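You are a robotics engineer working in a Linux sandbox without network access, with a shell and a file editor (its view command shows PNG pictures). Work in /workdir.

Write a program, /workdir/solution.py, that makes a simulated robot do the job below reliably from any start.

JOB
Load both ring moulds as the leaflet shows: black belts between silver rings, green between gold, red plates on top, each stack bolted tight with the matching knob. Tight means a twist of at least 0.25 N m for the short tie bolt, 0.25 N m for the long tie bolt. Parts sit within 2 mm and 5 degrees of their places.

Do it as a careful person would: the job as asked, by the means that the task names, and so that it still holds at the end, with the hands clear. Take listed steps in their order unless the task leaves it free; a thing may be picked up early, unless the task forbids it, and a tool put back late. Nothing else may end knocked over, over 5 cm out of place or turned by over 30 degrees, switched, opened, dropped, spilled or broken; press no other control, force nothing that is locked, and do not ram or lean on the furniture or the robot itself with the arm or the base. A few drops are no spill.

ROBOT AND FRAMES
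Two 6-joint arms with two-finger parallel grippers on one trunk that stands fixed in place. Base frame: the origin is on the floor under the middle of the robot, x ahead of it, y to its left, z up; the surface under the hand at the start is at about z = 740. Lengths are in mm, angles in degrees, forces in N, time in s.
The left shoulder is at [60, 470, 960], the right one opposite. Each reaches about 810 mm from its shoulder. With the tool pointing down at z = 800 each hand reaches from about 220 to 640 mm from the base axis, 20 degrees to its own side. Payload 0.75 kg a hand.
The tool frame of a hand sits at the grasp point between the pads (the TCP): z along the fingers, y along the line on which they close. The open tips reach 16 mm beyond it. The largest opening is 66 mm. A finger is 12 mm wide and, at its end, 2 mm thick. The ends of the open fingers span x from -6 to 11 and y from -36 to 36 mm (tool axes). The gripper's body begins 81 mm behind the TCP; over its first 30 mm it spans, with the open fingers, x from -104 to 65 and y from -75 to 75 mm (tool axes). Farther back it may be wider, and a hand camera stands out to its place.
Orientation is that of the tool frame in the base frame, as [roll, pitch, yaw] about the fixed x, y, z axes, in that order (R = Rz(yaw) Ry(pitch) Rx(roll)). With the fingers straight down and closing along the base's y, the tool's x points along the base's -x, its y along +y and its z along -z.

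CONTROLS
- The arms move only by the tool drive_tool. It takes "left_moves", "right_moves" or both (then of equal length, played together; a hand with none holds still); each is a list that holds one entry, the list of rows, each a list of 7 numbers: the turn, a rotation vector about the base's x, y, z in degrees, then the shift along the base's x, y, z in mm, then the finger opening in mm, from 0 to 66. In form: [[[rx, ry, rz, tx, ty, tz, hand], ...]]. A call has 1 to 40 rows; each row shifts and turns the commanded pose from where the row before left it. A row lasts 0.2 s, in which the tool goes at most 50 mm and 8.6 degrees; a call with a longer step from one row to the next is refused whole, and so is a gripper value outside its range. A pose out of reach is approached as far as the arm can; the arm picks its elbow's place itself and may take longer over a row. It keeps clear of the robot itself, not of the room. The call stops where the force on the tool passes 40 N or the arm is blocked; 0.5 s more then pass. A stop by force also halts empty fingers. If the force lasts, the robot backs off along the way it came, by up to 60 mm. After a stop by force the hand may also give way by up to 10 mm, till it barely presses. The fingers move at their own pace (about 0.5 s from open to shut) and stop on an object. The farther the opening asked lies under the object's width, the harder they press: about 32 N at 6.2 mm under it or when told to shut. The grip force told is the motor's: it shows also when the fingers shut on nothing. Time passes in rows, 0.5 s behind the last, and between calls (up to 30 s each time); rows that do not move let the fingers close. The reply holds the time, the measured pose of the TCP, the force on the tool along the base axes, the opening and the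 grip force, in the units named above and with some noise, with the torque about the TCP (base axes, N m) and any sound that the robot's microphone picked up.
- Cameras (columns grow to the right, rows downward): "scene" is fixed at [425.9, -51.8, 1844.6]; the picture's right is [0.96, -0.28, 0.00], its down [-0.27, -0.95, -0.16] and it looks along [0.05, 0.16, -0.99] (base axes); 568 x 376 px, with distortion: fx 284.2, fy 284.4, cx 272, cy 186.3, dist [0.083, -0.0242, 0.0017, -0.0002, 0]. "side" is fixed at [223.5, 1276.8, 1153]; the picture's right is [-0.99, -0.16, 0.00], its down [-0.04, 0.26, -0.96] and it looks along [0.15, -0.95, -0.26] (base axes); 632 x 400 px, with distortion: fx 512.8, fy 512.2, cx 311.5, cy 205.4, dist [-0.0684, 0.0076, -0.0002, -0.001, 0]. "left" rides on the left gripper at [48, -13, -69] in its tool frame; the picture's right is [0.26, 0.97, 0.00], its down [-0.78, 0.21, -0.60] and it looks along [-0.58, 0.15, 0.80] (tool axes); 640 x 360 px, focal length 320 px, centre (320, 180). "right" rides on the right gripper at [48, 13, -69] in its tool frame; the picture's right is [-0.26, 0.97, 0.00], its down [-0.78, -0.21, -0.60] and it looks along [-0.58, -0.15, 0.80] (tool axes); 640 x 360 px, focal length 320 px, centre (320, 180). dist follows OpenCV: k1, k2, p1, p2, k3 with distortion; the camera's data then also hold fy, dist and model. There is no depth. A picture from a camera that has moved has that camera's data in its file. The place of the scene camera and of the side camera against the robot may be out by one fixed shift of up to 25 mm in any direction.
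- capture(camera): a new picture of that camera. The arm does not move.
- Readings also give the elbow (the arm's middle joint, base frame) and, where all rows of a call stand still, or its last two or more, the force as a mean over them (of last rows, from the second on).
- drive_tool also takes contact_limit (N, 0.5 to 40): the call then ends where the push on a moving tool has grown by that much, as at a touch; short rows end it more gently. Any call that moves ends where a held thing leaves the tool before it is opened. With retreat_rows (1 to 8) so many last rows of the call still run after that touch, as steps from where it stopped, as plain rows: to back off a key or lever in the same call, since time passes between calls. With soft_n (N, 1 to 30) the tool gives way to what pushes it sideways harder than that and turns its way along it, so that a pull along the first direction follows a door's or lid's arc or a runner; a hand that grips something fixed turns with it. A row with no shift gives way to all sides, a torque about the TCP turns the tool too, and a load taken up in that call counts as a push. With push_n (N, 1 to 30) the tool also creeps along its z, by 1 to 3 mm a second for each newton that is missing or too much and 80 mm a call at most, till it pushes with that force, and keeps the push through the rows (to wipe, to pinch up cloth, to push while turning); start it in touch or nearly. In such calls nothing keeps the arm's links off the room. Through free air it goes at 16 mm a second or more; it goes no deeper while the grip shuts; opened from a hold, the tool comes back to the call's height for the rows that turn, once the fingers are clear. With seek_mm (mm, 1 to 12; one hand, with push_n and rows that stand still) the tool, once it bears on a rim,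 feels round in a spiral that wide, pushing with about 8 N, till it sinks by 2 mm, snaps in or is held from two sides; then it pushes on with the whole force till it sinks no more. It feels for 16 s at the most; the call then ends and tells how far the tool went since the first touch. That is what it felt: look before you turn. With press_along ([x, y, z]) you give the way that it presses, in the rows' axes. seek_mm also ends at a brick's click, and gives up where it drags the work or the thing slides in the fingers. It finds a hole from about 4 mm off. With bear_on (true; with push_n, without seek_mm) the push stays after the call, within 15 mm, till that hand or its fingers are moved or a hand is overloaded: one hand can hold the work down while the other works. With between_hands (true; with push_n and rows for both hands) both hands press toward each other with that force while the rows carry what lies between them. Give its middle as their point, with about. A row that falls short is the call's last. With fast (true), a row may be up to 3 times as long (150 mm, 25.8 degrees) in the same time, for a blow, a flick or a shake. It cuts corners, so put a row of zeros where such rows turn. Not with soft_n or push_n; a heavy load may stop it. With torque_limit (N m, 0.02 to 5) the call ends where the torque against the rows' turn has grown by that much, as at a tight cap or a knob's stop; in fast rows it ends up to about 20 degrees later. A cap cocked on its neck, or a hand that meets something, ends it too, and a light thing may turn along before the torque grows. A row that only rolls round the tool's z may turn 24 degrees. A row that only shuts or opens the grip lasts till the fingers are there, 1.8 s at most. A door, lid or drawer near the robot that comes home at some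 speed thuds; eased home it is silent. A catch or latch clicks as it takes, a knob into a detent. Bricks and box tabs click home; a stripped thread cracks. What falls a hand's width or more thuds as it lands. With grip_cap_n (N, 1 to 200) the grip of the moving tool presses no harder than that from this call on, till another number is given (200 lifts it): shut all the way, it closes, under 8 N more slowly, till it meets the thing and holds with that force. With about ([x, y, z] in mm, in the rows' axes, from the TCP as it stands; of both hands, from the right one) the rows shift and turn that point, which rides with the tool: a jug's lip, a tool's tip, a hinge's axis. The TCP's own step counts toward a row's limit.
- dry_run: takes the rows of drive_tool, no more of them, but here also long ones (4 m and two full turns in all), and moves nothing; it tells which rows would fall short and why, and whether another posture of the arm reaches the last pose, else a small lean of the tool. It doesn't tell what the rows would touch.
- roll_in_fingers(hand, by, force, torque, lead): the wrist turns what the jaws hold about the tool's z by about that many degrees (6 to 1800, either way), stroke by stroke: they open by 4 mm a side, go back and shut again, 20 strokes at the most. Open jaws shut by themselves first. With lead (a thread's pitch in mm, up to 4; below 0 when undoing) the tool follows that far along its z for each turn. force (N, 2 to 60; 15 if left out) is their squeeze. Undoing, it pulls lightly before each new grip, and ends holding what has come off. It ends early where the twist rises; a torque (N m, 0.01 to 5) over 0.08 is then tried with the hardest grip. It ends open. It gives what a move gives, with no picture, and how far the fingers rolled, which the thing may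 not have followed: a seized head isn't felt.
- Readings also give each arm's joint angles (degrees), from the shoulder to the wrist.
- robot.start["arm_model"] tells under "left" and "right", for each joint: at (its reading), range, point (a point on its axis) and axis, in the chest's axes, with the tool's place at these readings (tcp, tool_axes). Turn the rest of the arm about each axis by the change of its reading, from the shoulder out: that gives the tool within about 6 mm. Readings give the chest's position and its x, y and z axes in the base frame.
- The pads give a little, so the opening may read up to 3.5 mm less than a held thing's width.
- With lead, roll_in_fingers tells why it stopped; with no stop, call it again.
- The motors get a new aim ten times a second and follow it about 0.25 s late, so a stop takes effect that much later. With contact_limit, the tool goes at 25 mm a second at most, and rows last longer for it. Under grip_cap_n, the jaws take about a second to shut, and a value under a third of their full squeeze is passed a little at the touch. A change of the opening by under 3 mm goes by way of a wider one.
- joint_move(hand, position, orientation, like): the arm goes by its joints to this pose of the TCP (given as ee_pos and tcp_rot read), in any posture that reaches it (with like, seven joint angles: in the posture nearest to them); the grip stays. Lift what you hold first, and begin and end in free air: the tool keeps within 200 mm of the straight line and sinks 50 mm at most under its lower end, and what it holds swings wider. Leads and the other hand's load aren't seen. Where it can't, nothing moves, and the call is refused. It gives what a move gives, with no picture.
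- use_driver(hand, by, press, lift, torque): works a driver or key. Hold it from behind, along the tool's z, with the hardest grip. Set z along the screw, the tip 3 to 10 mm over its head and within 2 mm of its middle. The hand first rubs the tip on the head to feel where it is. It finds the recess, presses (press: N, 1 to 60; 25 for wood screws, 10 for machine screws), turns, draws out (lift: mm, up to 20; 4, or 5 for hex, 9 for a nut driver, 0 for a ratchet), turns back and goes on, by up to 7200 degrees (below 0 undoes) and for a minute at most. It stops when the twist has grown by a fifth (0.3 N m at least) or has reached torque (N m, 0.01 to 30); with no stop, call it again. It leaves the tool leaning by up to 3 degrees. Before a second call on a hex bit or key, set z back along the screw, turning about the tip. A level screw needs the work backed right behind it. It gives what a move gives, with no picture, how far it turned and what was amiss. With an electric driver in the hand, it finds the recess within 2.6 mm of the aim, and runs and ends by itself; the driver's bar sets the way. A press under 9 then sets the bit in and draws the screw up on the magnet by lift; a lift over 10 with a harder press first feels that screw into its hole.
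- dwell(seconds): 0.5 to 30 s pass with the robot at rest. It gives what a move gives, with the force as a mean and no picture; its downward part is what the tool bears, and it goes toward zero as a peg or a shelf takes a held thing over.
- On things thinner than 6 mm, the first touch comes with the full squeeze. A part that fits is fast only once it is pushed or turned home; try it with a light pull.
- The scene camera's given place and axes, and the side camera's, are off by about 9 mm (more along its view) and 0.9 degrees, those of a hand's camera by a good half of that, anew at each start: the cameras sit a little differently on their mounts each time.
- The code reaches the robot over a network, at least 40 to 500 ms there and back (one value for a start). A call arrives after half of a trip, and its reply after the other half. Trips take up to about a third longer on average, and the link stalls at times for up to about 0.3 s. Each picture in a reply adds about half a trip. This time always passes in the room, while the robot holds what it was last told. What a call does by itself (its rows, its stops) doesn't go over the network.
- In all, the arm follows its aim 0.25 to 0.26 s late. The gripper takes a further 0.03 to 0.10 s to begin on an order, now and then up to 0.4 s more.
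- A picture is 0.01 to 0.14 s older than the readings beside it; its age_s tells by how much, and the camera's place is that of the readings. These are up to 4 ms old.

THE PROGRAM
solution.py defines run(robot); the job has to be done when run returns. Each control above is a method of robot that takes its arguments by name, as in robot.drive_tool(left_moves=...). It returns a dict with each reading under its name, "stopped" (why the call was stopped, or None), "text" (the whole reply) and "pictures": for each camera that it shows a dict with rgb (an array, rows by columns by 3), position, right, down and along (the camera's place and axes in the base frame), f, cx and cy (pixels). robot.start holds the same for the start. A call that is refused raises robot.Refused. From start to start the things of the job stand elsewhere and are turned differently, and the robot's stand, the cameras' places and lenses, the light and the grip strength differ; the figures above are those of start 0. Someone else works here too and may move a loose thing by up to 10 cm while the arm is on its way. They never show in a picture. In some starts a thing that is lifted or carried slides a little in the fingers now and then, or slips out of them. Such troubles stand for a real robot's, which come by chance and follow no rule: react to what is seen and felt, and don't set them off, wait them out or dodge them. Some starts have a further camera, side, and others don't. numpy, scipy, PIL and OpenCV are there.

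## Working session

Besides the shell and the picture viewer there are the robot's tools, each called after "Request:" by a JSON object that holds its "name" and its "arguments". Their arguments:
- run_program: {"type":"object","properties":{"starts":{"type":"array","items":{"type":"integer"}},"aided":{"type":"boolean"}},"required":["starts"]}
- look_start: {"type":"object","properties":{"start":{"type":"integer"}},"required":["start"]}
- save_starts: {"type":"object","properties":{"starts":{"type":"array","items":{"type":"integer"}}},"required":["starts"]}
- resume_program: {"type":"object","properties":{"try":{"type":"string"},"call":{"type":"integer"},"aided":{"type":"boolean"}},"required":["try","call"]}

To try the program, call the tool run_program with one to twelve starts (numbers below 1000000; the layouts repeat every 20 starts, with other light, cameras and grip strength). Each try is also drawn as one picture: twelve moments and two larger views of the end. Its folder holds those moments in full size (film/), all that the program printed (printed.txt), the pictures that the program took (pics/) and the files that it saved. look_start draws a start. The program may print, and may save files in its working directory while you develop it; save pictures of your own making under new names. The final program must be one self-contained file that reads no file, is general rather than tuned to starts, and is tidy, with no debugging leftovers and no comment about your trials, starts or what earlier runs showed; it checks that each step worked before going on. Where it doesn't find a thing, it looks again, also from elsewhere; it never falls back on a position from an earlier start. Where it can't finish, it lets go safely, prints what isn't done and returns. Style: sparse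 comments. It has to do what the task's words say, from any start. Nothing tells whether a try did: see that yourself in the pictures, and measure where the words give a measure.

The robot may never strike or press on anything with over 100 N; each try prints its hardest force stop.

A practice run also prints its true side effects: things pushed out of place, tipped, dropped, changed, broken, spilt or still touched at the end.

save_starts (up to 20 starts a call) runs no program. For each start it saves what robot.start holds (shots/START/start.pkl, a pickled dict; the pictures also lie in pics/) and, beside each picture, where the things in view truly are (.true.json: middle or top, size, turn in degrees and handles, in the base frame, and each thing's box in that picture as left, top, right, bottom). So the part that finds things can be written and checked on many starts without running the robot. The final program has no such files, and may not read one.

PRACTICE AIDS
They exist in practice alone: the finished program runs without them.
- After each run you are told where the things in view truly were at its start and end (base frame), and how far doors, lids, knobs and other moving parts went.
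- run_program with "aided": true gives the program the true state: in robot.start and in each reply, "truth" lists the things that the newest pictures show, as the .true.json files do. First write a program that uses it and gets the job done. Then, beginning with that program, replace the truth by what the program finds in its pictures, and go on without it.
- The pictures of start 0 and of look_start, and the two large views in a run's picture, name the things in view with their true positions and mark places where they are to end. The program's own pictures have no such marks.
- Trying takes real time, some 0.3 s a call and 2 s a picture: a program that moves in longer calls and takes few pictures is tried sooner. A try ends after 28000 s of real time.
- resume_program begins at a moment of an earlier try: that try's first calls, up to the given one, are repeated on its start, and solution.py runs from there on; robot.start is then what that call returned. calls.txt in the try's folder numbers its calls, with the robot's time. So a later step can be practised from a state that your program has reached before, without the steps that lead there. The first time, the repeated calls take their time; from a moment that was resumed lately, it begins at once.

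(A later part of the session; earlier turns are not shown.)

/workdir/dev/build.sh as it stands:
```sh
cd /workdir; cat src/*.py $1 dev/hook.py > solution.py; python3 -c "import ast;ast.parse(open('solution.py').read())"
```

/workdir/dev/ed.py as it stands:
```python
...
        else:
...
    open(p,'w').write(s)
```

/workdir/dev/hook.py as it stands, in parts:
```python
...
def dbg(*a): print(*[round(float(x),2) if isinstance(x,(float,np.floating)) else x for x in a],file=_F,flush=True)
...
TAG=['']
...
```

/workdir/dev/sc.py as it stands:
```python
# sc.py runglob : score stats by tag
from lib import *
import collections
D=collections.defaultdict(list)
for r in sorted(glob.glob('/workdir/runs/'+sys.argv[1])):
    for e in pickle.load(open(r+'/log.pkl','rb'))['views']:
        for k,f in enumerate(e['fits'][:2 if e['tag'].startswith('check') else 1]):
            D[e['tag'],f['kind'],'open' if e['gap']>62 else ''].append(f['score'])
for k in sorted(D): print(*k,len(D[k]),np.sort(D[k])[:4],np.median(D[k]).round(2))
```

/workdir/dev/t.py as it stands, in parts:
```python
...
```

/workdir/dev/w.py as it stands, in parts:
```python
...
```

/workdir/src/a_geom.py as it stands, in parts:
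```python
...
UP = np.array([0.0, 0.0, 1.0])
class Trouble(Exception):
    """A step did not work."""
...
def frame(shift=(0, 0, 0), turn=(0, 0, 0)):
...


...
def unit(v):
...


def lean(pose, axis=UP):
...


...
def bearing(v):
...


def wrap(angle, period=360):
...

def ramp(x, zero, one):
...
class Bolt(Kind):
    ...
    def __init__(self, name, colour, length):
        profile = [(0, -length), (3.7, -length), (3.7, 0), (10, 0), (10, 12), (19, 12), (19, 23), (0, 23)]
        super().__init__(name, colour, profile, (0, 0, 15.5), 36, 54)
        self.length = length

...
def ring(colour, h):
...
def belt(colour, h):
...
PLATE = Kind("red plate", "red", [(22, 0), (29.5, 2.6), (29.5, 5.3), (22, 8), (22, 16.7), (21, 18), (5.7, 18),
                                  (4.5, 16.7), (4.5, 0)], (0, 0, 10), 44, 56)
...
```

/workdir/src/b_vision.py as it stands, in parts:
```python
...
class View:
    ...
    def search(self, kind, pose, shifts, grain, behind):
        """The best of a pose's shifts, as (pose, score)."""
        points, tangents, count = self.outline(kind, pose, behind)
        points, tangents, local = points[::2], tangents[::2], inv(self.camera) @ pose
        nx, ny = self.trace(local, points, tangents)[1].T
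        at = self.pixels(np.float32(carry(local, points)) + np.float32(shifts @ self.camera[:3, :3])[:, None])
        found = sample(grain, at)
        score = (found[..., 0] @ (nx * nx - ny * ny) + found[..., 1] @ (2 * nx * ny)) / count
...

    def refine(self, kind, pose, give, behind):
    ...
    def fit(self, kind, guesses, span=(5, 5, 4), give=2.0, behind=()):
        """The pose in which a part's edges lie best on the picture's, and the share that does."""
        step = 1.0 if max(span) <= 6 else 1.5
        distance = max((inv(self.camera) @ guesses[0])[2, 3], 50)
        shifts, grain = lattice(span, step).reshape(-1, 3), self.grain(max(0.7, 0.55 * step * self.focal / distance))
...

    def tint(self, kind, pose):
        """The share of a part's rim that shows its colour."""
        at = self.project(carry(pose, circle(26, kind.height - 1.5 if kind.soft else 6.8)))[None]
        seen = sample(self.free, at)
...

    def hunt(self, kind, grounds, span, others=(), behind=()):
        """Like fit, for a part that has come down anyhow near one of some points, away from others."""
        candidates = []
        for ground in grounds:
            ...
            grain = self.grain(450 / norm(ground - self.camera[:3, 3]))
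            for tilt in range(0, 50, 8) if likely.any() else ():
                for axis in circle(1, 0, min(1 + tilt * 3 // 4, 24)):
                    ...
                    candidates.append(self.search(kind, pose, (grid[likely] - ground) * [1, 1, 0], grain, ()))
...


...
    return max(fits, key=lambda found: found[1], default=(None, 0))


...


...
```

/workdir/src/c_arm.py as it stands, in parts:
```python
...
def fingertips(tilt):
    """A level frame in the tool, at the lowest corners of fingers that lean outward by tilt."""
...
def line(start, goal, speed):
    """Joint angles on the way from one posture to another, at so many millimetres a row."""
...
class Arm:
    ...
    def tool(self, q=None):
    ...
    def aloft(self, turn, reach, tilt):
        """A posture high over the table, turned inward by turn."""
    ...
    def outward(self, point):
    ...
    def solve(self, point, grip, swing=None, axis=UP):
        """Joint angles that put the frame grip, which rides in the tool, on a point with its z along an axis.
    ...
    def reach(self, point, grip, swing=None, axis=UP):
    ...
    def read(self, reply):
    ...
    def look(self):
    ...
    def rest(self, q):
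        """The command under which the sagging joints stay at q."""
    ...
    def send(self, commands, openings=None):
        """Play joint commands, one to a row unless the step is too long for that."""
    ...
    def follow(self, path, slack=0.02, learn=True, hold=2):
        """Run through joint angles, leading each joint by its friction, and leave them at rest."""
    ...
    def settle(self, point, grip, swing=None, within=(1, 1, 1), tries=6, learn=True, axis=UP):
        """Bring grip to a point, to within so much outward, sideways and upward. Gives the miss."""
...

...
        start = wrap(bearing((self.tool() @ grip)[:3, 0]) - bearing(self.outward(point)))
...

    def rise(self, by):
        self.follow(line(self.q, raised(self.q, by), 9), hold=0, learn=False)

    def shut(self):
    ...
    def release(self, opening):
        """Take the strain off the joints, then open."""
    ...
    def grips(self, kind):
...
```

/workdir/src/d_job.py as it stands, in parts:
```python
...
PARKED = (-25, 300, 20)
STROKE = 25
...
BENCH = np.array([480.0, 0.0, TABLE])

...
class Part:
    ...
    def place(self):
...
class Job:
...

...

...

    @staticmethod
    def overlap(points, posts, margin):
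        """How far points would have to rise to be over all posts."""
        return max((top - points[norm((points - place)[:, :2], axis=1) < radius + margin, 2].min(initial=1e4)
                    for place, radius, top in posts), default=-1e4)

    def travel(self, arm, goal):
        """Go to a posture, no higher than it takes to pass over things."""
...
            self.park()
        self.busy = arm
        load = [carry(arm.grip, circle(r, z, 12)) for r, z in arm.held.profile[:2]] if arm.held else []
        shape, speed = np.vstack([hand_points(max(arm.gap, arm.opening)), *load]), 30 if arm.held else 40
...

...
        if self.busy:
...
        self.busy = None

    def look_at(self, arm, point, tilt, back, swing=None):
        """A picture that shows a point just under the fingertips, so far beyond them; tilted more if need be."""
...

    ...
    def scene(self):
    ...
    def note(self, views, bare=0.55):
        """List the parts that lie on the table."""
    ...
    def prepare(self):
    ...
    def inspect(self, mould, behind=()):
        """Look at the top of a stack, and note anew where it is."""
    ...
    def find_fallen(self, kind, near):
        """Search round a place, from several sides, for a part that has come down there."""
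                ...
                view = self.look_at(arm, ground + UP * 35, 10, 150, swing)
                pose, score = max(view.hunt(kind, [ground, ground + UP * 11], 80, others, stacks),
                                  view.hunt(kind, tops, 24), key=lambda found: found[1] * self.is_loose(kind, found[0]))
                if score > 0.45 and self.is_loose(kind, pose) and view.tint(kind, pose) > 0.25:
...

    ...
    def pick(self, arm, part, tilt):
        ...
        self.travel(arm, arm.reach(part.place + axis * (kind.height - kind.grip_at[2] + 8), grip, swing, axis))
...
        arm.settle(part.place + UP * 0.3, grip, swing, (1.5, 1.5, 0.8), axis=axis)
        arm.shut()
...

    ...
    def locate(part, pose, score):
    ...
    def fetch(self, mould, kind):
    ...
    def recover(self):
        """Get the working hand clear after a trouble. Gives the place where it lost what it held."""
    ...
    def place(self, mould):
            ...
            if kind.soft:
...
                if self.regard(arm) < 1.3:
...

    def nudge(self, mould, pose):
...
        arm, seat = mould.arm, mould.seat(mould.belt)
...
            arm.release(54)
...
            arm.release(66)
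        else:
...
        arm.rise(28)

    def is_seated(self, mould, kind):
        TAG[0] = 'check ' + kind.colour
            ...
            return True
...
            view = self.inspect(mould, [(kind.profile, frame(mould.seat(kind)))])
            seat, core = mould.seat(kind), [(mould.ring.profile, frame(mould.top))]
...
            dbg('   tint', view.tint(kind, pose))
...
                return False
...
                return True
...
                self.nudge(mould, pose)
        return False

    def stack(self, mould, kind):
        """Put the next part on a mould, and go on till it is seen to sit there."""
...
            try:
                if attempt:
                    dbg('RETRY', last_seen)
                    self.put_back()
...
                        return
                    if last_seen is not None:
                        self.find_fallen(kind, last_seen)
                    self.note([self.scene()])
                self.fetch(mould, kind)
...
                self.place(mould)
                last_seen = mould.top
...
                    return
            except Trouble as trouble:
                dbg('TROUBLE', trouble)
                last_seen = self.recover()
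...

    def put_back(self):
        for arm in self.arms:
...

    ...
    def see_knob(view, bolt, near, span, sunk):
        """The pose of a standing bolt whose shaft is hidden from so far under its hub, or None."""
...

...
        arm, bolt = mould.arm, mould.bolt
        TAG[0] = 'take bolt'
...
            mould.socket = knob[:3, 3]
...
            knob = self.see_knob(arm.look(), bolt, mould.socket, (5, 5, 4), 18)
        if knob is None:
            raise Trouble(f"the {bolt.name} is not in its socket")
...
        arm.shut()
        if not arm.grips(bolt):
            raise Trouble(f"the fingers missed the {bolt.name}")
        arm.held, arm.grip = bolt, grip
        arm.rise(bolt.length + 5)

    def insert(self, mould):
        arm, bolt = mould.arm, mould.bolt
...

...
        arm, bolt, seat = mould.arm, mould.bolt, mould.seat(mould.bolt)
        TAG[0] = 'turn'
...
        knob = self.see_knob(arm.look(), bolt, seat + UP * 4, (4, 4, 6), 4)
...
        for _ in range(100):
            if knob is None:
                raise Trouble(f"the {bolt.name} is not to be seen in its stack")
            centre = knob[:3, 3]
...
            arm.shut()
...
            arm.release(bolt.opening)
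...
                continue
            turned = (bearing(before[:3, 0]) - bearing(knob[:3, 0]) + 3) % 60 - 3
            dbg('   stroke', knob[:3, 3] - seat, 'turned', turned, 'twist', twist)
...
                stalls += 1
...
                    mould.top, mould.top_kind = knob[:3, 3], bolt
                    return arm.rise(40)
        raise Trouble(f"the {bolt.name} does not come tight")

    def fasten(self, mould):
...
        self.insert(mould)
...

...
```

View /tmp/b.png

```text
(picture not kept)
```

```bash
cd /workdir
python3 - <<'E'
import re
def edit(p,pairs):
    s=open(p).read()
    for a,b in pairs:
        if isinstance(a,tuple):
            i=s.index(a[0]);j=s.index(a[1],i) if a[1] else len(s);s=s[:i]+b+s[j:]
        else:
            assert s.count(a)==1,(a,s.count(a));s=s.replace(a,b)
    open(p,'w').write(s)
open('dev/ed.py','w').write('''def edit(p,pairs):
    p='/workdir/src/'+p;s=open(p).read()
    for a,b in pairs:
        if isinstance(a,tuple):
            i=s.index(a[0]);j=s.index(a[1],i+1) if a[1] else len(s);s=s[:i]+b+s[j:]
        else:
            assert s.count(a)==1,(a,s.count(a));s=s.replace(a,b)
    open(p,'w').write(s)
''')
edit('src/b_vision.py',[(("        return self.best(kind, [self.search","    def tint"),'''        found = [self.search(kind, guess, shifts, grain, behind) for guess in guesses]
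        return best(self.refine(kind, pose, give, behind) for pose, _ in leading(found))

'''),
("        return score.max(), frame(shifts[score.argmax()]) @ pose","        return frame(shifts[score.argmax()]) @ pose, score.max()"),
("as (score, pose)","as (pose, score)"),
("        return self.best(kind, candidates, 10, behind)\n",'''        fits = [(guess, *self.refine(kind, guess, 10, behind)) for guess, _ in leading(candidates)]
        return best((pose, score * ramp(self.tint(kind, pose), 0.1, 0.45)) for guess, pose, score in fits
                    if norm((pose - guess)[:3, 3]) < 14)


def best(fits):
    return max(fits, key=lambda found: found[1], default=(None, 0))


def leading(fits):
    return sorted(fits, key=lambda found: -found[1])[:12]
''')])
edit('src/a_geom.py',[("(0, 0, 16.5), 36, 54","(0, 0, 15.5), 36, 54")])
edit('src/c_arm.py',[(("    def swing(self","    def rise"),'''    def arc(self, point, grip, goal, step):
        """Joint angles that turn the hand about the upright through a point, by so many degrees a row."""
        start = wrap(bearing((self.tool() @ grip)[:3, 0]) - bearing(self.outward(point)))
        return [self.reach(point, grip, s) for s in np.linspace(start, goal, int(abs(goal - start) / step) + 2)[1:]]

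''')])
edit('src/d_job.py',[
("        self.locate(part, *arm.look().fit(kind, [part.pose], (4, 4, 3)))\n",'''        pose, score = arm.look().fit(kind, [part.pose], (4, 4, 3))
        if not 0.2 < score < 0.45:
            self.locate(part, pose, score)
'''),
("arm.settle(seat + UP * 5, arm.grip, None, (0.6, 0.6, 1.2), 8)","arm.settle(seat + UP * max(5, 15.5 - kind.height), arm.grip, None, (0.6, 0.6, 1.2), 8)"),
(("    def nudge(self","    def is_seated"),'''    def nudge(self, mould, pose):
        """Ease a belt that has caught on the core into its groove: shift it from outside, or press it down."""
        arm, seat = mould.arm, mould.seat(mould.belt)
        grip, aside = fingertips(mould.tilt), (pose[:3, 3] - seat) * [1, 1, 0]
        top = seat + UP * mould.belt.height
        arm.opening = 66 if norm(aside) > 2.5 else 49
        self.travel(arm, arm.reach(top + aside + UP * 18, grip))
        if arm.opening == 66:
            arm.settle(seat + aside + UP * 2, grip, tries=3, learn=False)
            arm.release(54)
            arm.settle(seat - 2 * unit(aside) + UP * 2, grip, None, (0.6, 0.6, 2), 3, learn=False)
            arm.release(66)
        else:
            arm.settle(top + aside + UP * 8, grip, None, (1.5, 1, 3), 3)
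            pressed = arm.reach(top + aside - UP * 6, grip)
            rubbed = arm.reach(top - 2 * unit(pose[:3, 2] * [1, 1, 0]) - UP * 10, grip)
            arm.follow(line(arm.q, pressed, 5) + [pressed] + line(pressed, rubbed, 1.5), learn=False)
        arm.rise(28)

'''),
(("        for _ in range(4):\n            view = self.inspect","    def stack("),'''        for nudges_left in range(6, -1, -1):
            view = self.inspect(mould, [(kind.profile, frame(mould.seat(kind)))])
            seat, core = mould.seat(kind), [(mould.ring.profile, frame(mould.top))]
            pose, score = best([view.fit(kind, [frame(seat)], (1, 1, 1), 6, core),
                                view.hunt(kind, [seat, seat + UP * 7], 12, behind=core)])
            miss = pose[:3, 3] - seat
            dbg('   tint', view.tint(kind, pose))
            if min(score, view.tint(kind, pose)) < 0.45 or not -2.5 < miss[2] < 14:
                return False
            if lean(pose) < 2.2 and norm(miss) < 2.2:
                return True
            if nudges_left:
                dbg('NUDGE', miss, lean(pose))
                self.nudge(mould, pose)
        return False

'''),
(("    def stack(","    def put_back"),'''    def stack(self, mould, kind):
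        """Put the next part on a mould, and go on till it is seen to sit there."""
        last_seen, was_over_stack = None, False
        for attempt in range(12):
            try:
                if attempt:
                    dbg('RETRY', last_seen)
                    self.put_back()
                    if was_over_stack and self.is_seated(mould, kind):
                        return
                    if last_seen is not None:
                        self.find_fallen(kind, last_seen)
                    self.note([self.scene()])
                self.fetch(mould, kind)
                was_over_stack = True
                self.place(mould)
                last_seen = mould.top
                if self.is_seated(mould, kind):
                    return
            except Trouble as trouble:
                dbg('TROUBLE', trouble)
                last_seen = self.recover()
        raise Trouble(f"no {kind.name} could be seated")

'''),
(("    def bolt_tilt","    @staticmethod\n    def see_knob"),'''    @staticmethod
    def bolt_grip(mould, stations):
        """The least tilted hold on the knob that reaches these points, each at its swing."""
        for tilt in range(20, 48, 2):
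            grip = mould.bolt.grip(tilt)
            postures = [mould.arm.solve(point, grip, swing) for point, swing in stations]
            if all(q is not None and q[2] > np.interp(tilt, [34, 46], [46, 36]) for q in postures):
                break
        dbg('bolt tilt', tilt)
        return grip

'''),
(("    def take_bolt","    def insert"),'''    def take_bolt(self, mould):
        arm, bolt = mould.arm, mould.bolt
        TAG[0] = 'take bolt'
        clear = UP * (bolt.length + 22)
        grip = self.bolt_grip(mould, [(mould.seat(bolt) + clear, None), (mould.socket + clear, None)])
        knob = self.see_knob(self.look_at(arm, mould.socket + UP * 17, 15, 90), bolt, mould.socket, (27, 27, 9), 18)
        if knob is not None:
            mould.socket = knob[:3, 3]
            self.travel(arm, arm.reach(mould.socket + UP * 26, grip))
            knob = self.see_knob(arm.look(), bolt, mould.socket, (5, 5, 4), 18)
        if knob is None:
            raise Trouble(f"the {bolt.name} is not in its socket")
        arm.settle(knob[:3, 3], grip)
        arm.shut()
        if not arm.grips(bolt):
            raise Trouble(f"the fingers missed the {bolt.name}")
        arm.held, arm.grip = bolt, grip
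        arm.rise(bolt.length + 5)

'''),
(("    def tighten",None),'''    def tighten(self, mould):
        """Turn the knob stroke by stroke, till it is down and holds against a twist well over the one asked."""
        arm, bolt, seat = mould.arm, mould.bolt, mould.seat(mould.bolt)
        TAG[0] = 'turn'
        grip = self.bolt_grip(mould, [(seat + UP * 4, STROKE + 2), (seat + UP * 4, -STROKE - 2)])
        knob = self.see_knob(arm.look(), bolt, seat + UP * 4, (4, 4, 6), 4)
        arm.settle(seat + UP * 4, grip, 0, (3, 3, 3), 2)
        idle, stalls, firm = [0.1], 0, 0
        for _ in range(100):
            if knob is None:
                raise Trouble(f"the {bolt.name} is not to be seen in its stack")
            centre = knob[:3, 3]
            arm.follow(arm.arc(centre, grip, STROKE, 7), learn=False)
            arm.settle(centre, grip, STROKE, (2, 3, 2), 3)
            arm.shut()
            arm.send([arm.rest(q) for q in arm.arc(centre - UP, grip, -STROKE, 5)])
            gripped, twist = arm.grips(bolt), arm.reply[arm.hand + "_moment"][2]
            arm.release(bolt.opening)
            before, knob = knob, self.see_knob(arm.look(), bolt, centre, (4, 4, 3), 1)
            if knob is None or not gripped:
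                continue
            turned = (bearing(before[:3, 0]) - bearing(knob[:3, 0]) + 3) % 60 - 3
            dbg('   stroke', knob[:3, 3] - seat, 'turned', turned, 'twist', twist)
            if turned > 1.8 * STROKE:
                idle.append(twist)
            elif knob[2, 3] < seat[2] + 1.5:
                stalls += 1
                firm += twist - np.median(idle) > 1.2 * TIGHT
                if stalls >= 6 and firm >= 2:
                    mould.top, mould.top_kind = knob[:3, 3], bolt
                    return arm.rise(40)
        raise Trouble(f"the {bolt.name} does not come tight")

    def fasten(self, mould):
        self.take_bolt(mould)
        self.insert(mould)
        self.tighten(mould)

    def withdraw(self):
        """Put down what is held, and get the hands clear."""
        for step in (self.recover, self.put_back, self.recover, self.park):
            with suppress(Trouble, self.robot.Refused):
                step()


def run(robot):
    job = Job(robot)
    layers = [[m.belt, m.ring] * 3 + [m.belt, PLATE, m.bolt] for m in job.moulds]
    steps = [step for layer in zip(*layers) for step in zip(job.moulds, layer)]
    try:
        job.prepare()
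        while steps:
            mould, kind = steps[0]
            if kind is mould.bolt:
                job.fasten(mould)
            else:
                job.stack(mould, kind)
            steps.pop(0)
        job.park()
        dbg('DONE')
        print("Both moulds are loaded and bolted tight.")
    except (Trouble, robot.Refused) as trouble:
        dbg('FAILED', trouble)
        job.withdraw()
        print(f"Stopped: {trouble}. Not done:", ", ".join(f"{k.name} on the {m.ring.colour} mould" for m, k in steps))
'''),
("BENCH = ","STROKE = 25\nTIGHT = 0.25\nBENCH = "),
("            self.park(self.busy)\n        self.busy = arm","            self.park()\n        self.busy = arm"),
("        if self.busy not in (None, arm):","        if self.busy is not arm:"),
(("    def park(","    def look_at"),'''    def park(self):
        if self.busy:
            self.travel(self.busy, self.busy.aloft(*PARKED))
        self.busy = None

'''),
("        if self.busy:\n            self.park(self.busy)\n","        self.park()\n"),
])
E
sh dev/build.sh; cd dev; python3 t.py
```

```text
0 | 0.34/0.29 h0.54/1.00z24 | 0.08/0.00 h0.27/0.39z15 | 0.13/0.00 h0.24/0.38z9 | 0.23/0.00 h0.19/0.33z9
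1 | 0.32/0.32 h0.71/0.99z19 | 0.26/0.02 h0.29/0.45z8 | 0.23/0.02 h0.23/0.40z9 | 0.27/0.00 h0.20/0.34z9
2 | 0.24/0.49 h0.54/0.94z21 | 0.14/0.02 h0.56/0.50z16 | 0.12/0.01 h0.00/0.00z33
3 | 0.23/0.00 h0.72/0.72z22 | 0.10/0.00 h0.11/0.26z2 | 0.12/0.00 h0.08/0.20z1 | 0.10/0.00 h0.00/0.07z16
4 | 0.21/0.00 h0.44/0.60z25 | 0.19/0.00 h0.18/0.31z5 | 0.09/0.04 h0.04/0.18z1 | 0.60/0.00 h0.00/0.10z23
9 | 0.16/0.15 h0.72/0.69z19 | 0.56/0.00 h0.22/0.43z5 | 0.33/0.00 h0.20/0.41z6 | 0.32/0.00 h0.09/0.24z6
```

```bash
cd /workdir/dev; python3 - <<'E'
from ed import edit
edit('d_job.py',[(("            pose, score = best([view.fit(kind, [frame(seat)], (1, 1, 1)","            if lean(pose) < 2.2"),'''            fits = [view.fit(kind, [frame(seat)], (1, 1, 1), 6, core),
                    view.hunt(kind, [seat, seat + UP * 7], 12, 24, behind=core)]
            pose, score = best((p, s) for p, s in fits if s and -2.5 < p[2, 3] - seat[2] < 14 and view.tint(kind, p) > 0.5)
            if score < 0.45:
                return False
            miss = pose[:3, 3] - seat
'''),
("view.hunt(kind, [ground, ground + UP * 11], 80, others, stacks)","view.hunt(kind, [ground, ground + UP * 11], 80, 48, others, stacks)"),
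("view.hunt(kind, tops, 24)","view.hunt(kind, tops, 24, 32)")])
edit('b_vision.py',[("def hunt(self, kind, grounds, span, others=()","def hunt(self, kind, grounds, span, steepest, others=()"),("range(0, 50, 8)","range(0, steepest + 1, 8)")])
E
cd ..; sh dev/build.sh
```

```text
(no output)
```

Request:
{"name": "run_program", "arguments": {"starts": [2,3,4,6,8,19,16,11,13,14], "aided": true}}

```text
start 2: the program ran to its end; ended at 1497 s after 872 calls; force stops 3, the hardest at 40 N; side effects: none; picture: runs/025_start2/film.png
truly, at the start (base frame, mm): narrow raw belt middle [389.0, 383.0, 744.0], turned -120.0 degrees; narrow mould ring middle [375.0, -148.0, 749.0], turned -91.0 degrees; narrow raw belt middle [609.0, -273.0, 744.0], turned -77.0 degrees; narrow mould ring middle [485.0, -260.0, 749.0], turned -85.0 degrees; narrow raw belt middle [422.0, 73.0, 744.0], turned -87.0 degrees; narrow mould ring middle [590.0, -182.0, 749.0], turned -91.0 degrees; narrow raw belt middle [488.0, 190.0, 744.0], turned -104.0 degrees; closing plate middle [505.0, 277.0, 749.0], turned -105.0 degrees; wide raw belt middle [583.0, 161.0, 746.0], turned -81.0 degrees; wide mould ring middle [516.0, -351.0, 752.0], turned -83.0 degrees; wide raw belt middle [500.0, 384.0, 746.0], turned -100.0 degrees; wide mould ring middle [371.0, -269.0, 752.0], turned -87.0 degrees; wide raw belt middle [378.0, -378.0, 746.0], turned -116.0 degrees; wide mould ring middle [501.0, -164.0, 752.0], turned -86.0 degrees; wide raw belt middle [589.0, 287.0, 746.0], turned -90.0 degrees; closing plate middle [396.0, 255.0, 749.0], turned -96.0 degrees
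truly, at the end (base frame, mm): narrow raw belt middle [540.0, 55.0, 766.0], turned -147.0 degrees; narrow mould ring middle [540.0, 55.0, 778.0], turned -68.0 degrees; narrow raw belt middle [541.0, 54.0, 804.0], turned -27.0 degrees; narrow mould ring middle [541.0, 54.0, 790.0], turned -43.0 degrees; narrow raw belt middle [540.0, 55.0, 779.0], turned -78.0 degrees; narrow mould ring middle [541.0, 54.0, 803.0], turned -53.0 degrees; narrow raw belt middle [541.0, 54.0, 791.0], turned -110.0 degrees; closing plate middle [540.0, -55.0, 835.0], turned -153.0 degrees; wide raw belt middle [540.0, -55.0, 786.0], turned -117.0 degrees; wide mould ring middle [541.0, -55.0, 821.0], turned -53.0 degrees; wide raw belt middle [540.0, -55.0, 769.0], turned -153.0 degrees; wide mould ring middle [540.0, -55.0, 785.0], turned -72.0 degrees; wide raw belt middle [541.0, -55.0, 822.0], turned -88.0 degrees; wide mould ring middle [540.0, -55.0, 803.0], turned -76.0 degrees; wide raw belt middle [541.0, -55.0, 804.0], turned -148.0 degrees; closing plate middle [540.0, 55.0, 815.0], turned -107.0 degrees
Stopped: stopped in row 10 (left hand): the held thing left the tool; the commanded pose is now the measured one. Not done: short tie bolt on the silver mould, long tie bolt on the gold mould

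start 3: the program ran to its end; ended at 1956 s after 1097 calls; force stops 0; side effects: none; picture: runs/025_start3/film.png
truly, at the start (base frame, mm): narrow raw belt middle [408.0, 318.0, 744.0], turned 93.0 degrees; narrow mould ring middle [360.0, -227.0, 749.0], turned -69.0 degrees; narrow raw belt middle [565.0, -365.0, 744.0], turned -118.0 degrees; narrow mould ring middle [471.0, -356.0, 749.0], turned 85.0 degrees; narrow raw belt middle [361.0, 61.0, 744.0], turned -80.0 degrees; narrow mould ring middle [603.0, -264.0, 749.0], turned 17.0 degrees; narrow raw belt middle [448.0, 56.0, 744.0], turned -76.0 degrees; closing plate middle [505.0, 178.0, 749.0], turned -94.0 degrees; wide raw belt middle [572.0, 82.0, 746.0], turned -92.0 degrees; wide mould ring middle [517.0, -490.0, 752.0], turned -75.0 degrees; wide raw belt middle [500.0, 270.0, 746.0], turned -61.0 degrees; wide mould ring middle [377.0, -356.0, 752.0], turned -91.0 degrees; wide raw belt middle [394.0, -471.0, 746.0], turned -116.0 degrees; wide mould ring middle [481.0, -263.0, 752.0], turned -91.0 degrees; wide raw belt middle [656.0, 182.0, 746.0], turned -88.0 degrees; closing plate middle [415.0, 155.0, 749.0], turned -100.0 degrees
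truly, at the end (base frame, mm): narrow raw belt middle [540.0, -46.0, 779.0], turned 65.0 degrees; narrow mould ring middle [540.0, -46.0, 778.0], turned -45.0 degrees; narrow raw belt middle [540.0, -46.0, 804.0], turned -74.0 degrees; narrow mould ring middle [540.0, -46.0, 790.0], turned 131.0 degrees; narrow raw belt middle [540.0, -45.0, 766.0], turned -73.0 degrees; narrow mould ring middle [541.0, -46.0, 803.0], turned 52.0 degrees; narrow raw belt middle [541.0, -46.0, 791.0], turned -79.0 degrees; closing plate middle [540.0, -155.0, 835.0], turned -137.0 degrees; wide raw belt middle [540.0, -155.0, 804.0], turned -122.0 degrees; wide mould ring middle [540.0, -155.0, 821.0], turned -39.0 degrees; wide raw belt middle [540.0, -155.0, 786.0], turned -110.0 degrees; wide mould ring middle [540.0, -155.0, 785.0], turned -76.0 degrees; wide raw belt middle [540.0, -155.0, 769.0], turned -88.0 degrees; wide mould ring middle [540.0, -155.0, 803.0], turned -84.0 degrees; wide raw belt middle [540.0, -155.0, 821.0], turned -139.0 degrees; closing plate middle [540.0, -46.0, 815.0], turned -109.0 degrees
Both moulds are loaded and bolted tight.

start 4: the program ran to its end; ended at 1947 s after 937 calls; force stops 0; side effects: none; picture: runs/025_start4/film.png
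truly, at the start (base frame, mm): narrow raw belt middle [357.0, 275.0, 744.0], turned -74.0 degrees; narrow mould ring middle [409.0, -139.0, 749.0], turned -109.0 degrees; narrow raw belt middle [604.0, -372.0, 744.0], turned -92.0 degrees; narrow mould ring middle [485.0, -352.0, 749.0], turned -90.0 degrees; narrow raw belt middle [374.0, -33.0, 744.0], turned -81.0 degrees; narrow mould ring middle [601.0, -293.0, 749.0], turned -88.0 degrees; narrow raw belt middle [457.0, 70.0, 744.0], turned -78.0 degrees; closing plate middle [488.0, 154.0, 749.0], turned -96.0 degrees; wide raw belt middle [591.0, 72.0, 746.0], turned -104.0 degrees; wide mould ring middle [502.0, -456.0, 752.0], turned -70.0 degrees; wide raw belt middle [484.0, 253.0, 746.0], turned -102.0 degrees; wide mould ring middle [388.0, -361.0, 752.0], turned 109.0 degrees; wide raw belt middle [391.0, -451.0, 746.0], turned -65.0 degrees; wide mould ring middle [509.0, -257.0, 752.0], turned -98.0 degrees; wide raw belt middle [670.0, 194.0, 746.0], turned 10.0 degrees; closing plate middle [375.0, 179.0, 749.0], turned 17.0 degrees
truly, at the end (base frame, mm): narrow raw belt middle [540.0, -45.0, 766.0], turned -92.0 degrees; narrow mould ring middle [540.0, -45.0, 778.0], turned -95.0 degrees; narrow raw belt middle [540.0, -45.0, 804.0], turned -31.0 degrees; narrow mould ring middle [540.0, -45.0, 790.0], turned -32.0 degrees; narrow raw belt middle [540.0, -45.0, 779.0], turned -69.0 degrees; narrow mould ring middle [540.0, -45.0, 803.0], turned -41.0 degrees; narrow raw belt middle [540.0, -45.0, 791.0], turned -80.0 degrees; closing plate middle [540.0, -156.0, 835.0], turned -136.0 degrees; wide raw belt middle [540.0, -156.0, 804.0], turned -146.0 degrees; wide mould ring middle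 [540.0, -156.0, 803.0], turned -39.0 degrees; wide raw belt middle [540.0, -156.0, 786.0], turned -157.0 degrees; wide mould ring middle [540.0, -155.0, 785.0], turned 123.0 degrees; wide raw belt middle [540.0, -155.0, 769.0], turned -41.0 degrees; wide mould ring middle [540.0, -156.0, 820.0], turned -90.0 degrees; wide raw belt middle [540.0, -156.0, 821.0], turned -48.0 degrees; closing plate middle [540.0, -45.0, 815.0], turned 14.0 degrees
Both moulds are loaded and bolted tight.

start 6: the program ran to its end; ended at 1987 s after 1119 calls; force stops 1, the hardest at 40 N; side effects: none; picture: runs/025_start6/film.png
truly, at the start (base frame, mm): narrow raw belt middle [330.0, 392.0, 744.0], turned -75.0 degrees; narrow mould ring middle [346.0, -106.0, 749.0], turned -163.0 degrees; narrow raw belt middle [620.0, -236.0, 744.0], turned -76.0 degrees; narrow mould ring middle [430.0, -231.0, 749.0], turned -78.0 degrees; narrow raw belt middle [337.0, 157.0, 744.0], turned -107.0 degrees; narrow mould ring middle [598.0, -126.0, 749.0], turned -99.0 degrees; narrow raw belt middle [428.0, 204.0, 744.0], turned -75.0 degrees; closing plate middle [440.0, 312.0, 749.0], turned -97.0 degrees; wide raw belt middle [540.0, 239.0, 746.0], turned -100.0 degrees; wide mould ring middle [430.0, -340.0, 752.0], turned -95.0 degrees; wide raw belt middle [436.0, 448.0, 746.0], turned -63.0 degrees; wide mould ring middle [335.0, -229.0, 752.0], turned 178.0 degrees; wide raw belt middle [310.0, -352.0, 746.0], turned -19.0 degrees; wide mould ring middle [442.0, -140.0, 752.0], turned -87.0 degrees; wide raw belt middle [547.0, 338.0, 746.0], turned -75.0 degrees; closing plate middle [312.0, 312.0, 749.0], turned -89.0 degrees
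truly, at the end (base frame, mm): narrow raw belt middle [490.0, 105.0, 766.0], turned -95.0 degrees; narrow mould ring middle [490.0, 105.0, 778.0], turned -140.0 degrees; narrow raw belt middle [491.0, 104.0, 804.0], turned -26.0 degrees; narrow mould ring middle [491.0, 105.0, 790.0], turned -40.0 degrees; narrow raw belt middle [491.0, 105.0, 779.0], turned -91.0 degrees; narrow mould ring middle [491.0, 104.0, 803.0], turned -63.0 degrees; narrow raw belt middle [491.0, 105.0, 791.0], turned -79.0 degrees; closing plate middle [490.0, -4.0, 835.0], turned -96.0 degrees; wide raw belt middle [490.0, -5.0, 786.0], turned -157.0 degrees; wide mould ring middle [490.0, -5.0, 803.0], turned -88.0 degrees; wide raw belt middle [490.0, -5.0, 769.0], turned -130.0 degrees; wide mould ring middle [490.0, -5.0, 785.0], turned -179.0 degrees; wide raw belt middle [490.0, -4.0, 822.0], turned -3.0 degrees; wide mould ring middle [490.0, -4.0, 821.0], turned 55.0 degrees; wide raw belt middle [490.0, -4.0, 804.0], turned 167.0 degrees; closing plate middle [490.0, 104.0, 815.0], turned -95.0 degrees
Stopped: stopped in row 10 (right hand): the force on the tool passed its limit at 40 N (the readings are from after the stop); the commanded pose is now the measured one. Not done: long tie bolt on the gold mould

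start 8: the program ran to its end; ended at 1830 s after 796 calls; force stops 0; side effects: none; picture: runs/025_start8/film.png
truly, at the start (base frame, mm): narrow raw belt middle [268.0, 299.0, 744.0], turned -85.0 degrees; narrow mould ring middle [298.0, -224.0, 749.0], turned -107.0 degrees; narrow raw belt middle [526.0, -315.0, 744.0], turned -3.0 degrees; narrow mould ring middle [391.0, -312.0, 749.0], turned -90.0 degrees; narrow raw belt middle [344.0, 13.0, 744.0], turned -91.0 degrees; narrow mould ring middle [488.0, -210.0, 749.0], turned -79.0 degrees; narrow raw belt middle [292.0, 100.0, 744.0], turned -56.0 degrees; closing plate middle [396.0, 224.0, 749.0], turned -108.0 degrees; wide raw belt middle [494.0, 105.0, 746.0], turned -114.0 degrees; wide mould ring middle [395.0, -403.0, 752.0], turned -82.0 degrees; wide raw belt middle [399.0, 346.0, 746.0], turned -73.0 degrees; wide mould ring middle [304.0, -316.0, 752.0], turned -90.0 degrees; wide raw belt middle [276.0, -415.0, 746.0], turned 125.0 degrees; wide mould ring middle [388.0, -223.0, 752.0], turned -106.0 degrees; wide raw belt middle [541.0, 208.0, 746.0], turned 138.0 degrees; closing plate middle [258.0, 223.0, 749.0], turned -91.0 degrees
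truly, at the end (base frame, mm): narrow raw belt middle [440.0, 5.0, 779.0], turned -91.0 degrees; narrow mould ring middle [440.0, 5.0, 778.0], turned -78.0 degrees; narrow raw belt middle [440.0, 5.0, 804.0], turned 88.0 degrees; narrow mould ring middle [440.0, 5.0, 790.0], turned -42.0 degrees; narrow raw belt middle [440.0, 5.0, 792.0], turned -72.0 degrees; narrow mould ring middle [440.0, 5.0, 803.0], turned -40.0 degrees; narrow raw belt middle [440.0, 5.0, 766.0], turned -43.0 degrees; closing plate middle [396.0, 224.0, 749.0], turned -108.0 degrees; wide raw belt middle [440.0, -105.0, 786.0], turned -155.0 degrees; wide mould ring middle [440.0, -105.0, 821.0], turned -54.0 degrees; wide raw belt middle [440.0, -105.0, 769.0], turned -132.0 degrees; wide mould ring middle [440.0, -105.0, 785.0], turned -79.0 degrees; wide raw belt middle [276.0, -415.0, 746.0], turned 125.0 degrees; wide mould ring middle [441.0, -105.0, 803.0], turned -100.0 degrees; wide raw belt middle [440.0, -105.0, 804.0], turned 55.0 degrees; closing plate middle [258.0, 223.0, 749.0], turned -91.0 degrees
Stopped: no green belt could be seated. Not done: green belt on the gold mould, red plate on the silver mould, red plate on the gold mould, short tie bolt on the silver mould, long tie bolt on the gold mould

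start 19: the program ran to its end; ended at 1841 s after 995 calls; force stops 0; side effects: none; picture: runs/025_start19/film.png
truly, at the start (base frame, mm): narrow raw belt middle [449.0, 336.0, 744.0], turned -64.0 degrees; narrow mould ring middle [558.0, -235.0, 749.0], turned -97.0 degrees; narrow raw belt middle [718.0, -276.0, 744.0], turned -106.0 degrees; narrow mould ring middle [552.0, -358.0, 749.0], turned -178.0 degrees; narrow raw belt middle [415.0, 116.0, 744.0], turned -100.0 degrees; narrow mould ring middle [692.0, -187.0, 749.0], turned -106.0 degrees; narrow raw belt middle [505.0, 122.0, 744.0], turned -100.0 degrees; closing plate middle [530.0, 217.0, 749.0], turned -94.0 degrees; wide raw belt middle [660.0, 138.0, 746.0], turned -93.0 degrees; wide mould ring middle [543.0, -453.0, 752.0], turned -109.0 degrees; wide raw belt middle [564.0, 340.0, 746.0], turned 113.0 degrees; wide mould ring middle [455.0, -306.0, 752.0], turned -82.0 degrees; wide raw belt middle [447.0, -426.0, 746.0], turned -65.0 degrees; wide mould ring middle [465.0, -138.0, 752.0], turned -154.0 degrees; wide raw belt middle [652.0, 220.0, 746.0], turned -110.0 degrees; closing plate middle [423.0, 214.0, 749.0], turned -60.0 degrees
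truly, at the end (base frame, mm): narrow raw belt middle [590.0, 5.0, 779.0], turned -86.0 degrees; narrow mould ring middle [589.0, 5.0, 790.0], turned -57.0 degrees; narrow raw belt middle [589.0, 6.0, 804.0], turned -64.0 degrees; narrow mould ring middle [590.0, 5.0, 778.0], turned -123.0 degrees; narrow raw belt middle [590.0, 5.0, 766.0], turned -100.0 degrees; narrow mould ring middle [589.0, 6.0, 803.0], turned -67.0 degrees; narrow raw belt middle [589.0, 5.0, 791.0], turned -104.0 degrees; closing plate middle [589.0, -105.0, 835.0], turned -139.0 degrees; wide raw belt middle [589.0, -104.0, 821.0], turned -145.0 degrees; wide mould ring middle [589.0, -104.0, 821.0], turned -74.0 degrees; wide raw belt middle [590.0, -104.0, 786.0], turned 55.0 degrees; wide mould ring middle [590.0, -105.0, 785.0], turned -62.0 degrees; wide raw belt middle [590.0, -105.0, 769.0], turned -35.0 degrees; wide mould ring middle [589.0, -104.0, 803.0], turned -157.0 degrees; wide raw belt middle [589.0, -104.0, 804.0], turned 176.0 degrees; closing plate middle [589.0, 6.0, 815.0], turned -70.0 degrees
Both moulds are loaded and bolted tight.

start 16: the program ran to its end; ended at 3023 s after 1526 calls; force stops 0; side effects: none; picture: runs/025_start16/film.png
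truly, at the start (base frame, mm): narrow raw belt middle [408.0, 437.0, 744.0], turned -58.0 degrees; narrow mould ring middle [397.0, -20.0, 749.0], turned -64.0 degrees; narrow raw belt middle [580.0, -241.0, 744.0], turned -92.0 degrees; narrow mould ring middle [489.0, -216.0, 749.0], turned -95.0 degrees; narrow raw belt middle [365.0, 173.0, 744.0], turned -124.0 degrees; narrow mould ring middle [594.0, -129.0, 749.0], turned -96.0 degrees; narrow raw belt middle [498.0, 212.0, 744.0], turned -87.0 degrees; closing plate middle [502.0, 300.0, 749.0], turned -87.0 degrees; wide raw belt middle [592.0, 217.0, 746.0], turned -78.0 degrees; wide mould ring middle [494.0, -317.0, 752.0], turned -81.0 degrees; wide raw belt middle [499.0, 415.0, 746.0], turned -112.0 degrees; wide mould ring middle [370.0, -226.0, 752.0], turned -77.0 degrees; wide raw belt middle [393.0, -339.0, 746.0], turned -89.0 degrees; wide mould ring middle [502.0, -122.0, 752.0], turned -178.0 degrees; wide raw belt middle [666.0, 311.0, 746.0], turned -63.0 degrees; closing plate middle [408.0, 322.0, 749.0], turned -116.0 degrees
truly, at the end (base frame, mm): narrow raw belt middle [540.0, 104.0, 779.0], turned -85.0 degrees; narrow mould ring middle [540.0, 105.0, 778.0], turned -46.0 degrees; narrow raw belt middle [540.0, 104.0, 804.0], turned -15.0 degrees; narrow mould ring middle [541.0, 104.0, 790.0], turned -49.0 degrees; narrow raw belt middle [540.0, 105.0, 766.0], turned -113.0 degrees; narrow mould ring middle [541.0, 104.0, 803.0], turned -54.0 degrees; narrow raw belt middle [541.0, 104.0, 791.0], turned -90.0 degrees; closing plate middle [539.0, -5.0, 835.0], turned -135.0 degrees; wide raw belt middle [539.0, -5.0, 804.0], turned -118.0 degrees; wide mould ring middle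 [539.0, -5.0, 803.0], turned -58.0 degrees; wide raw belt middle [539.0, -5.0, 786.0], turned -176.0 degrees; wide mould ring middle [540.0, -5.0, 785.0], turned -74.0 degrees; wide raw belt middle [540.0, -5.0, 769.0], turned -71.0 degrees; wide mould ring middle [539.0, -5.0, 821.0], turned -174.0 degrees; wide raw belt middle [539.0, -5.0, 821.0], turned -123.0 degrees; closing plate middle [540.0, 104.0, 815.0], turned -132.0 degrees
Stopped: the long tie bolt does not come tight. Not done: long tie bolt on the gold mould

start 11: the program ran to its end; ended at 1948 s after 919 calls; force stops 0; side effects: none; picture: runs/025_start11/film.png
truly, at the start (base frame, mm): narrow raw belt middle [354.0, 370.0, 744.0], turned -6.0 degrees; narrow mould ring middle [358.0, -135.0, 749.0], turned -124.0 degrees; narrow raw belt middle [531.0, -276.0, 744.0], turned -151.0 degrees; narrow mould ring middle [440.0, -296.0, 749.0], turned -83.0 degrees; narrow raw belt middle [340.0, 156.0, 744.0], turned -82.0 degrees; narrow mould ring middle [558.0, -182.0, 749.0], turned 167.0 degrees; narrow raw belt middle [428.0, 155.0, 744.0], turned -128.0 degrees; closing plate middle [442.0, 251.0, 749.0], turned -90.0 degrees; wide raw belt middle [597.0, 169.0, 746.0], turned -73.0 degrees; wide mould ring middle [454.0, -395.0, 752.0], turned -101.0 degrees; wide raw belt middle [456.0, 359.0, 746.0], turned 104.0 degrees; wide mould ring middle [323.0, -264.0, 752.0], turned -77.0 degrees; wide raw belt middle [324.0, -356.0, 746.0], turned -96.0 degrees; wide mould ring middle [455.0, -191.0, 752.0], turned -93.0 degrees; wide raw belt middle [579.0, 286.0, 746.0], turned -92.0 degrees; closing plate middle [344.0, 255.0, 749.0], turned -94.0 degrees
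truly, at the end (base frame, mm): narrow raw belt middle [490.0, 55.0, 766.0], turned -30.0 degrees; narrow mould ring middle [490.0, 56.0, 803.0], turned -105.0 degrees; narrow raw belt middle [490.0, 56.0, 804.0], turned -98.0 degrees; narrow mould ring middle [490.0, 55.0, 778.0], turned -40.0 degrees; narrow raw belt middle [490.0, 55.0, 791.0], turned -78.0 degrees; narrow mould ring middle [490.0, 55.0, 790.0], turned -158.0 degrees; narrow raw belt middle [490.0, 55.0, 779.0], turned -129.0 degrees; closing plate middle [490.0, -54.0, 835.0], turned -128.0 degrees; wide raw belt middle [490.0, -54.0, 821.0], turned -113.0 degrees; wide mould ring middle [490.0, -54.0, 821.0], turned -64.0 degrees; wide raw belt middle [490.0, -54.0, 786.0], turned 56.0 degrees; wide mould ring middle [490.0, -55.0, 785.0], turned -65.0 degrees; wide raw belt middle [490.0, -55.0, 769.0], turned -74.0 degrees; wide mould ring middle [490.0, -54.0, 803.0], turned -81.0 degrees; wide raw belt middle [490.0, -54.0, 804.0], turned -149.0 degrees; closing plate middle [490.0, 56.0, 815.0], turned -106.0 degrees
Both moulds are loaded and bolted tight.

start 13: the program ran to its end; ended at 2042 s after 1077 calls; force stops 0; side effects: none; picture: runs/025_start13/film.png
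truly, at the start (base frame, mm): narrow raw belt middle [343.0, 416.0, 744.0], turned -27.0 degrees; narrow mould ring middle [365.0, -114.0, 749.0], turned -84.0 degrees; narrow raw belt middle [541.0, -271.0, 744.0], turned -109.0 degrees; narrow mould ring middle [433.0, -313.0, 749.0], turned -83.0 degrees; narrow raw belt middle [342.0, 160.0, 744.0], turned -97.0 degrees; narrow mould ring middle [597.0, -160.0, 749.0], turned -83.0 degrees; narrow raw belt middle [453.0, 154.0, 744.0], turned -83.0 degrees; closing plate middle [436.0, 259.0, 749.0], turned -87.0 degrees; wide raw belt middle [623.0, 195.0, 746.0], turned -38.0 degrees; wide mould ring middle [468.0, -408.0, 752.0], turned -123.0 degrees; wide raw belt middle [461.0, 390.0, 746.0], turned -85.0 degrees; wide mould ring middle [314.0, -260.0, 752.0], turned -75.0 degrees; wide raw belt middle [341.0, -367.0, 746.0], turned -78.0 degrees; wide mould ring middle [445.0, -182.0, 752.0], turned -90.0 degrees; wide raw belt middle [530.0, 263.0, 746.0], turned -93.0 degrees; closing plate middle [353.0, 292.0, 749.0], turned -77.0 degrees
truly, at the end (base frame, mm): narrow raw belt middle [491.0, 55.0, 779.0], turned -53.0 degrees; narrow mould ring middle [490.0, 55.0, 778.0], turned -67.0 degrees; narrow raw belt middle [490.0, 55.0, 804.0], turned -61.0 degrees; narrow mould ring middle [491.0, 55.0, 790.0], turned -41.0 degrees; narrow raw belt middle [490.0, 55.0, 766.0], turned -87.0 degrees; narrow mould ring middle [490.0, 55.0, 803.0], turned -45.0 degrees; narrow raw belt middle [490.0, 55.0, 791.0], turned -85.0 degrees; closing plate middle [490.0, -55.0, 835.0], turned -128.0 degrees; wide raw belt middle [490.0, -55.0, 822.0], turned -80.0 degrees; wide mould ring middle [490.0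, -55.0, 821.0], turned -94.0 degrees; wide raw belt middle [491.0, -55.0, 786.0], turned -138.0 degrees; wide mould ring middle [490.0, -55.0, 785.0], turned -78.0 degrees; wide raw belt middle [490.0, -55.0, 769.0], turned -71.0 degrees; wide mould ring middle [491.0, -55.0, 803.0], turned -86.0 degrees; wide raw belt middle [491.0, -55.0, 804.0], turned -147.0 degrees; closing plate middle [490.0, 55.0, 815.0], turned -84.0 degrees
Both moulds are loaded and bolted tight.

start 14: the program ran to its end; ended at 966 s after 511 calls; force stops 0; side effects: none; picture: runs/025_start14/film.png
truly, at the start (base frame, mm): narrow raw belt middle [359.0, 380.0, 744.0], turned -63.0 degrees; narrow mould ring middle [319.0, -160.0, 749.0], turned -104.0 degrees; narrow raw belt middle [646.0, -217.0, 744.0], turned -88.0 degrees; narrow mould ring middle [420.0, -273.0, 749.0], turned -133.0 degrees; narrow raw belt middle [350.0, 98.0, 744.0], turned -110.0 degrees; narrow mould ring middle [537.0, -169.0, 749.0], turned -98.0 degrees; narrow raw belt middle [457.0, 167.0, 744.0], turned -62.0 degrees; closing plate middle [440.0, 268.0, 749.0], turned -145.0 degrees; wide raw belt middle [549.0, 177.0, 746.0], turned -95.0 degrees; wide mould ring middle [460.0, -418.0, 752.0], turned 160.0 degrees; wide raw belt middle [459.0, 385.0, 746.0], turned 79.0 degrees; wide mould ring middle [325.0, -259.0, 752.0], turned -81.0 degrees; wide raw belt middle [316.0, -353.0, 746.0], turned -86.0 degrees; wide mould ring middle [452.0, -161.0, 752.0], turned -89.0 degrees; wide raw belt middle [542.0, 284.0, 746.0], turned -87.0 degrees; closing plate middle [327.0, 270.0, 749.0], turned -103.0 degrees
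truly, at the end (base frame, mm): narrow raw belt middle [490.0, 55.0, 779.0], turned -86.0 degrees; narrow mould ring middle [490.0, 55.0, 778.0], turned -89.0 degrees; narrow raw belt middle [646.0, -217.0, 744.0], turned -88.0 degrees; narrow mould ring middle [490.0, 55.0, 791.0], turned -95.0 degrees; narrow raw belt middle [490.0, 55.0, 766.0], turned -96.0 degrees; narrow mould ring middle [466.0, -133.0, 750.0], turned 47.0 degrees; narrow raw belt middle [490.0, 55.0, 792.0], turned -61.0 degrees; closing plate middle [440.0, 268.0, 749.0], turned -145.0 degrees; wide raw belt middle [549.0, 177.0, 746.0], turned -95.0 degrees; wide mould ring middle [460.0, -418.0, 752.0], turned 160.0 degrees; wide raw belt middle [490.0, -55.0, 786.0], turned 25.0 degrees; wide mould ring middle [490.0, -55.0, 785.0], turned -72.0 degrees; wide raw belt middle [490.0, -55.0, 769.0], turned -62.0 degrees; wide mould ring middle [491.0, -55.0, 803.0], turned -81.0 degrees; wide raw belt middle [491.0, -54.0, 804.0], turned -146.0 degrees; closing plate middle [327.0, 270.0, 749.0], turned -103.0 degrees
Stopped: no silver ring could be seated. Not done: silver ring on the silver mould, gold ring on the gold mould, black belt on the silver mould, green belt on the gold mould, red plate on the silver mould, red plate on the gold mould, short tie bolt on the silver mould, long tie bolt on the gold mould
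```

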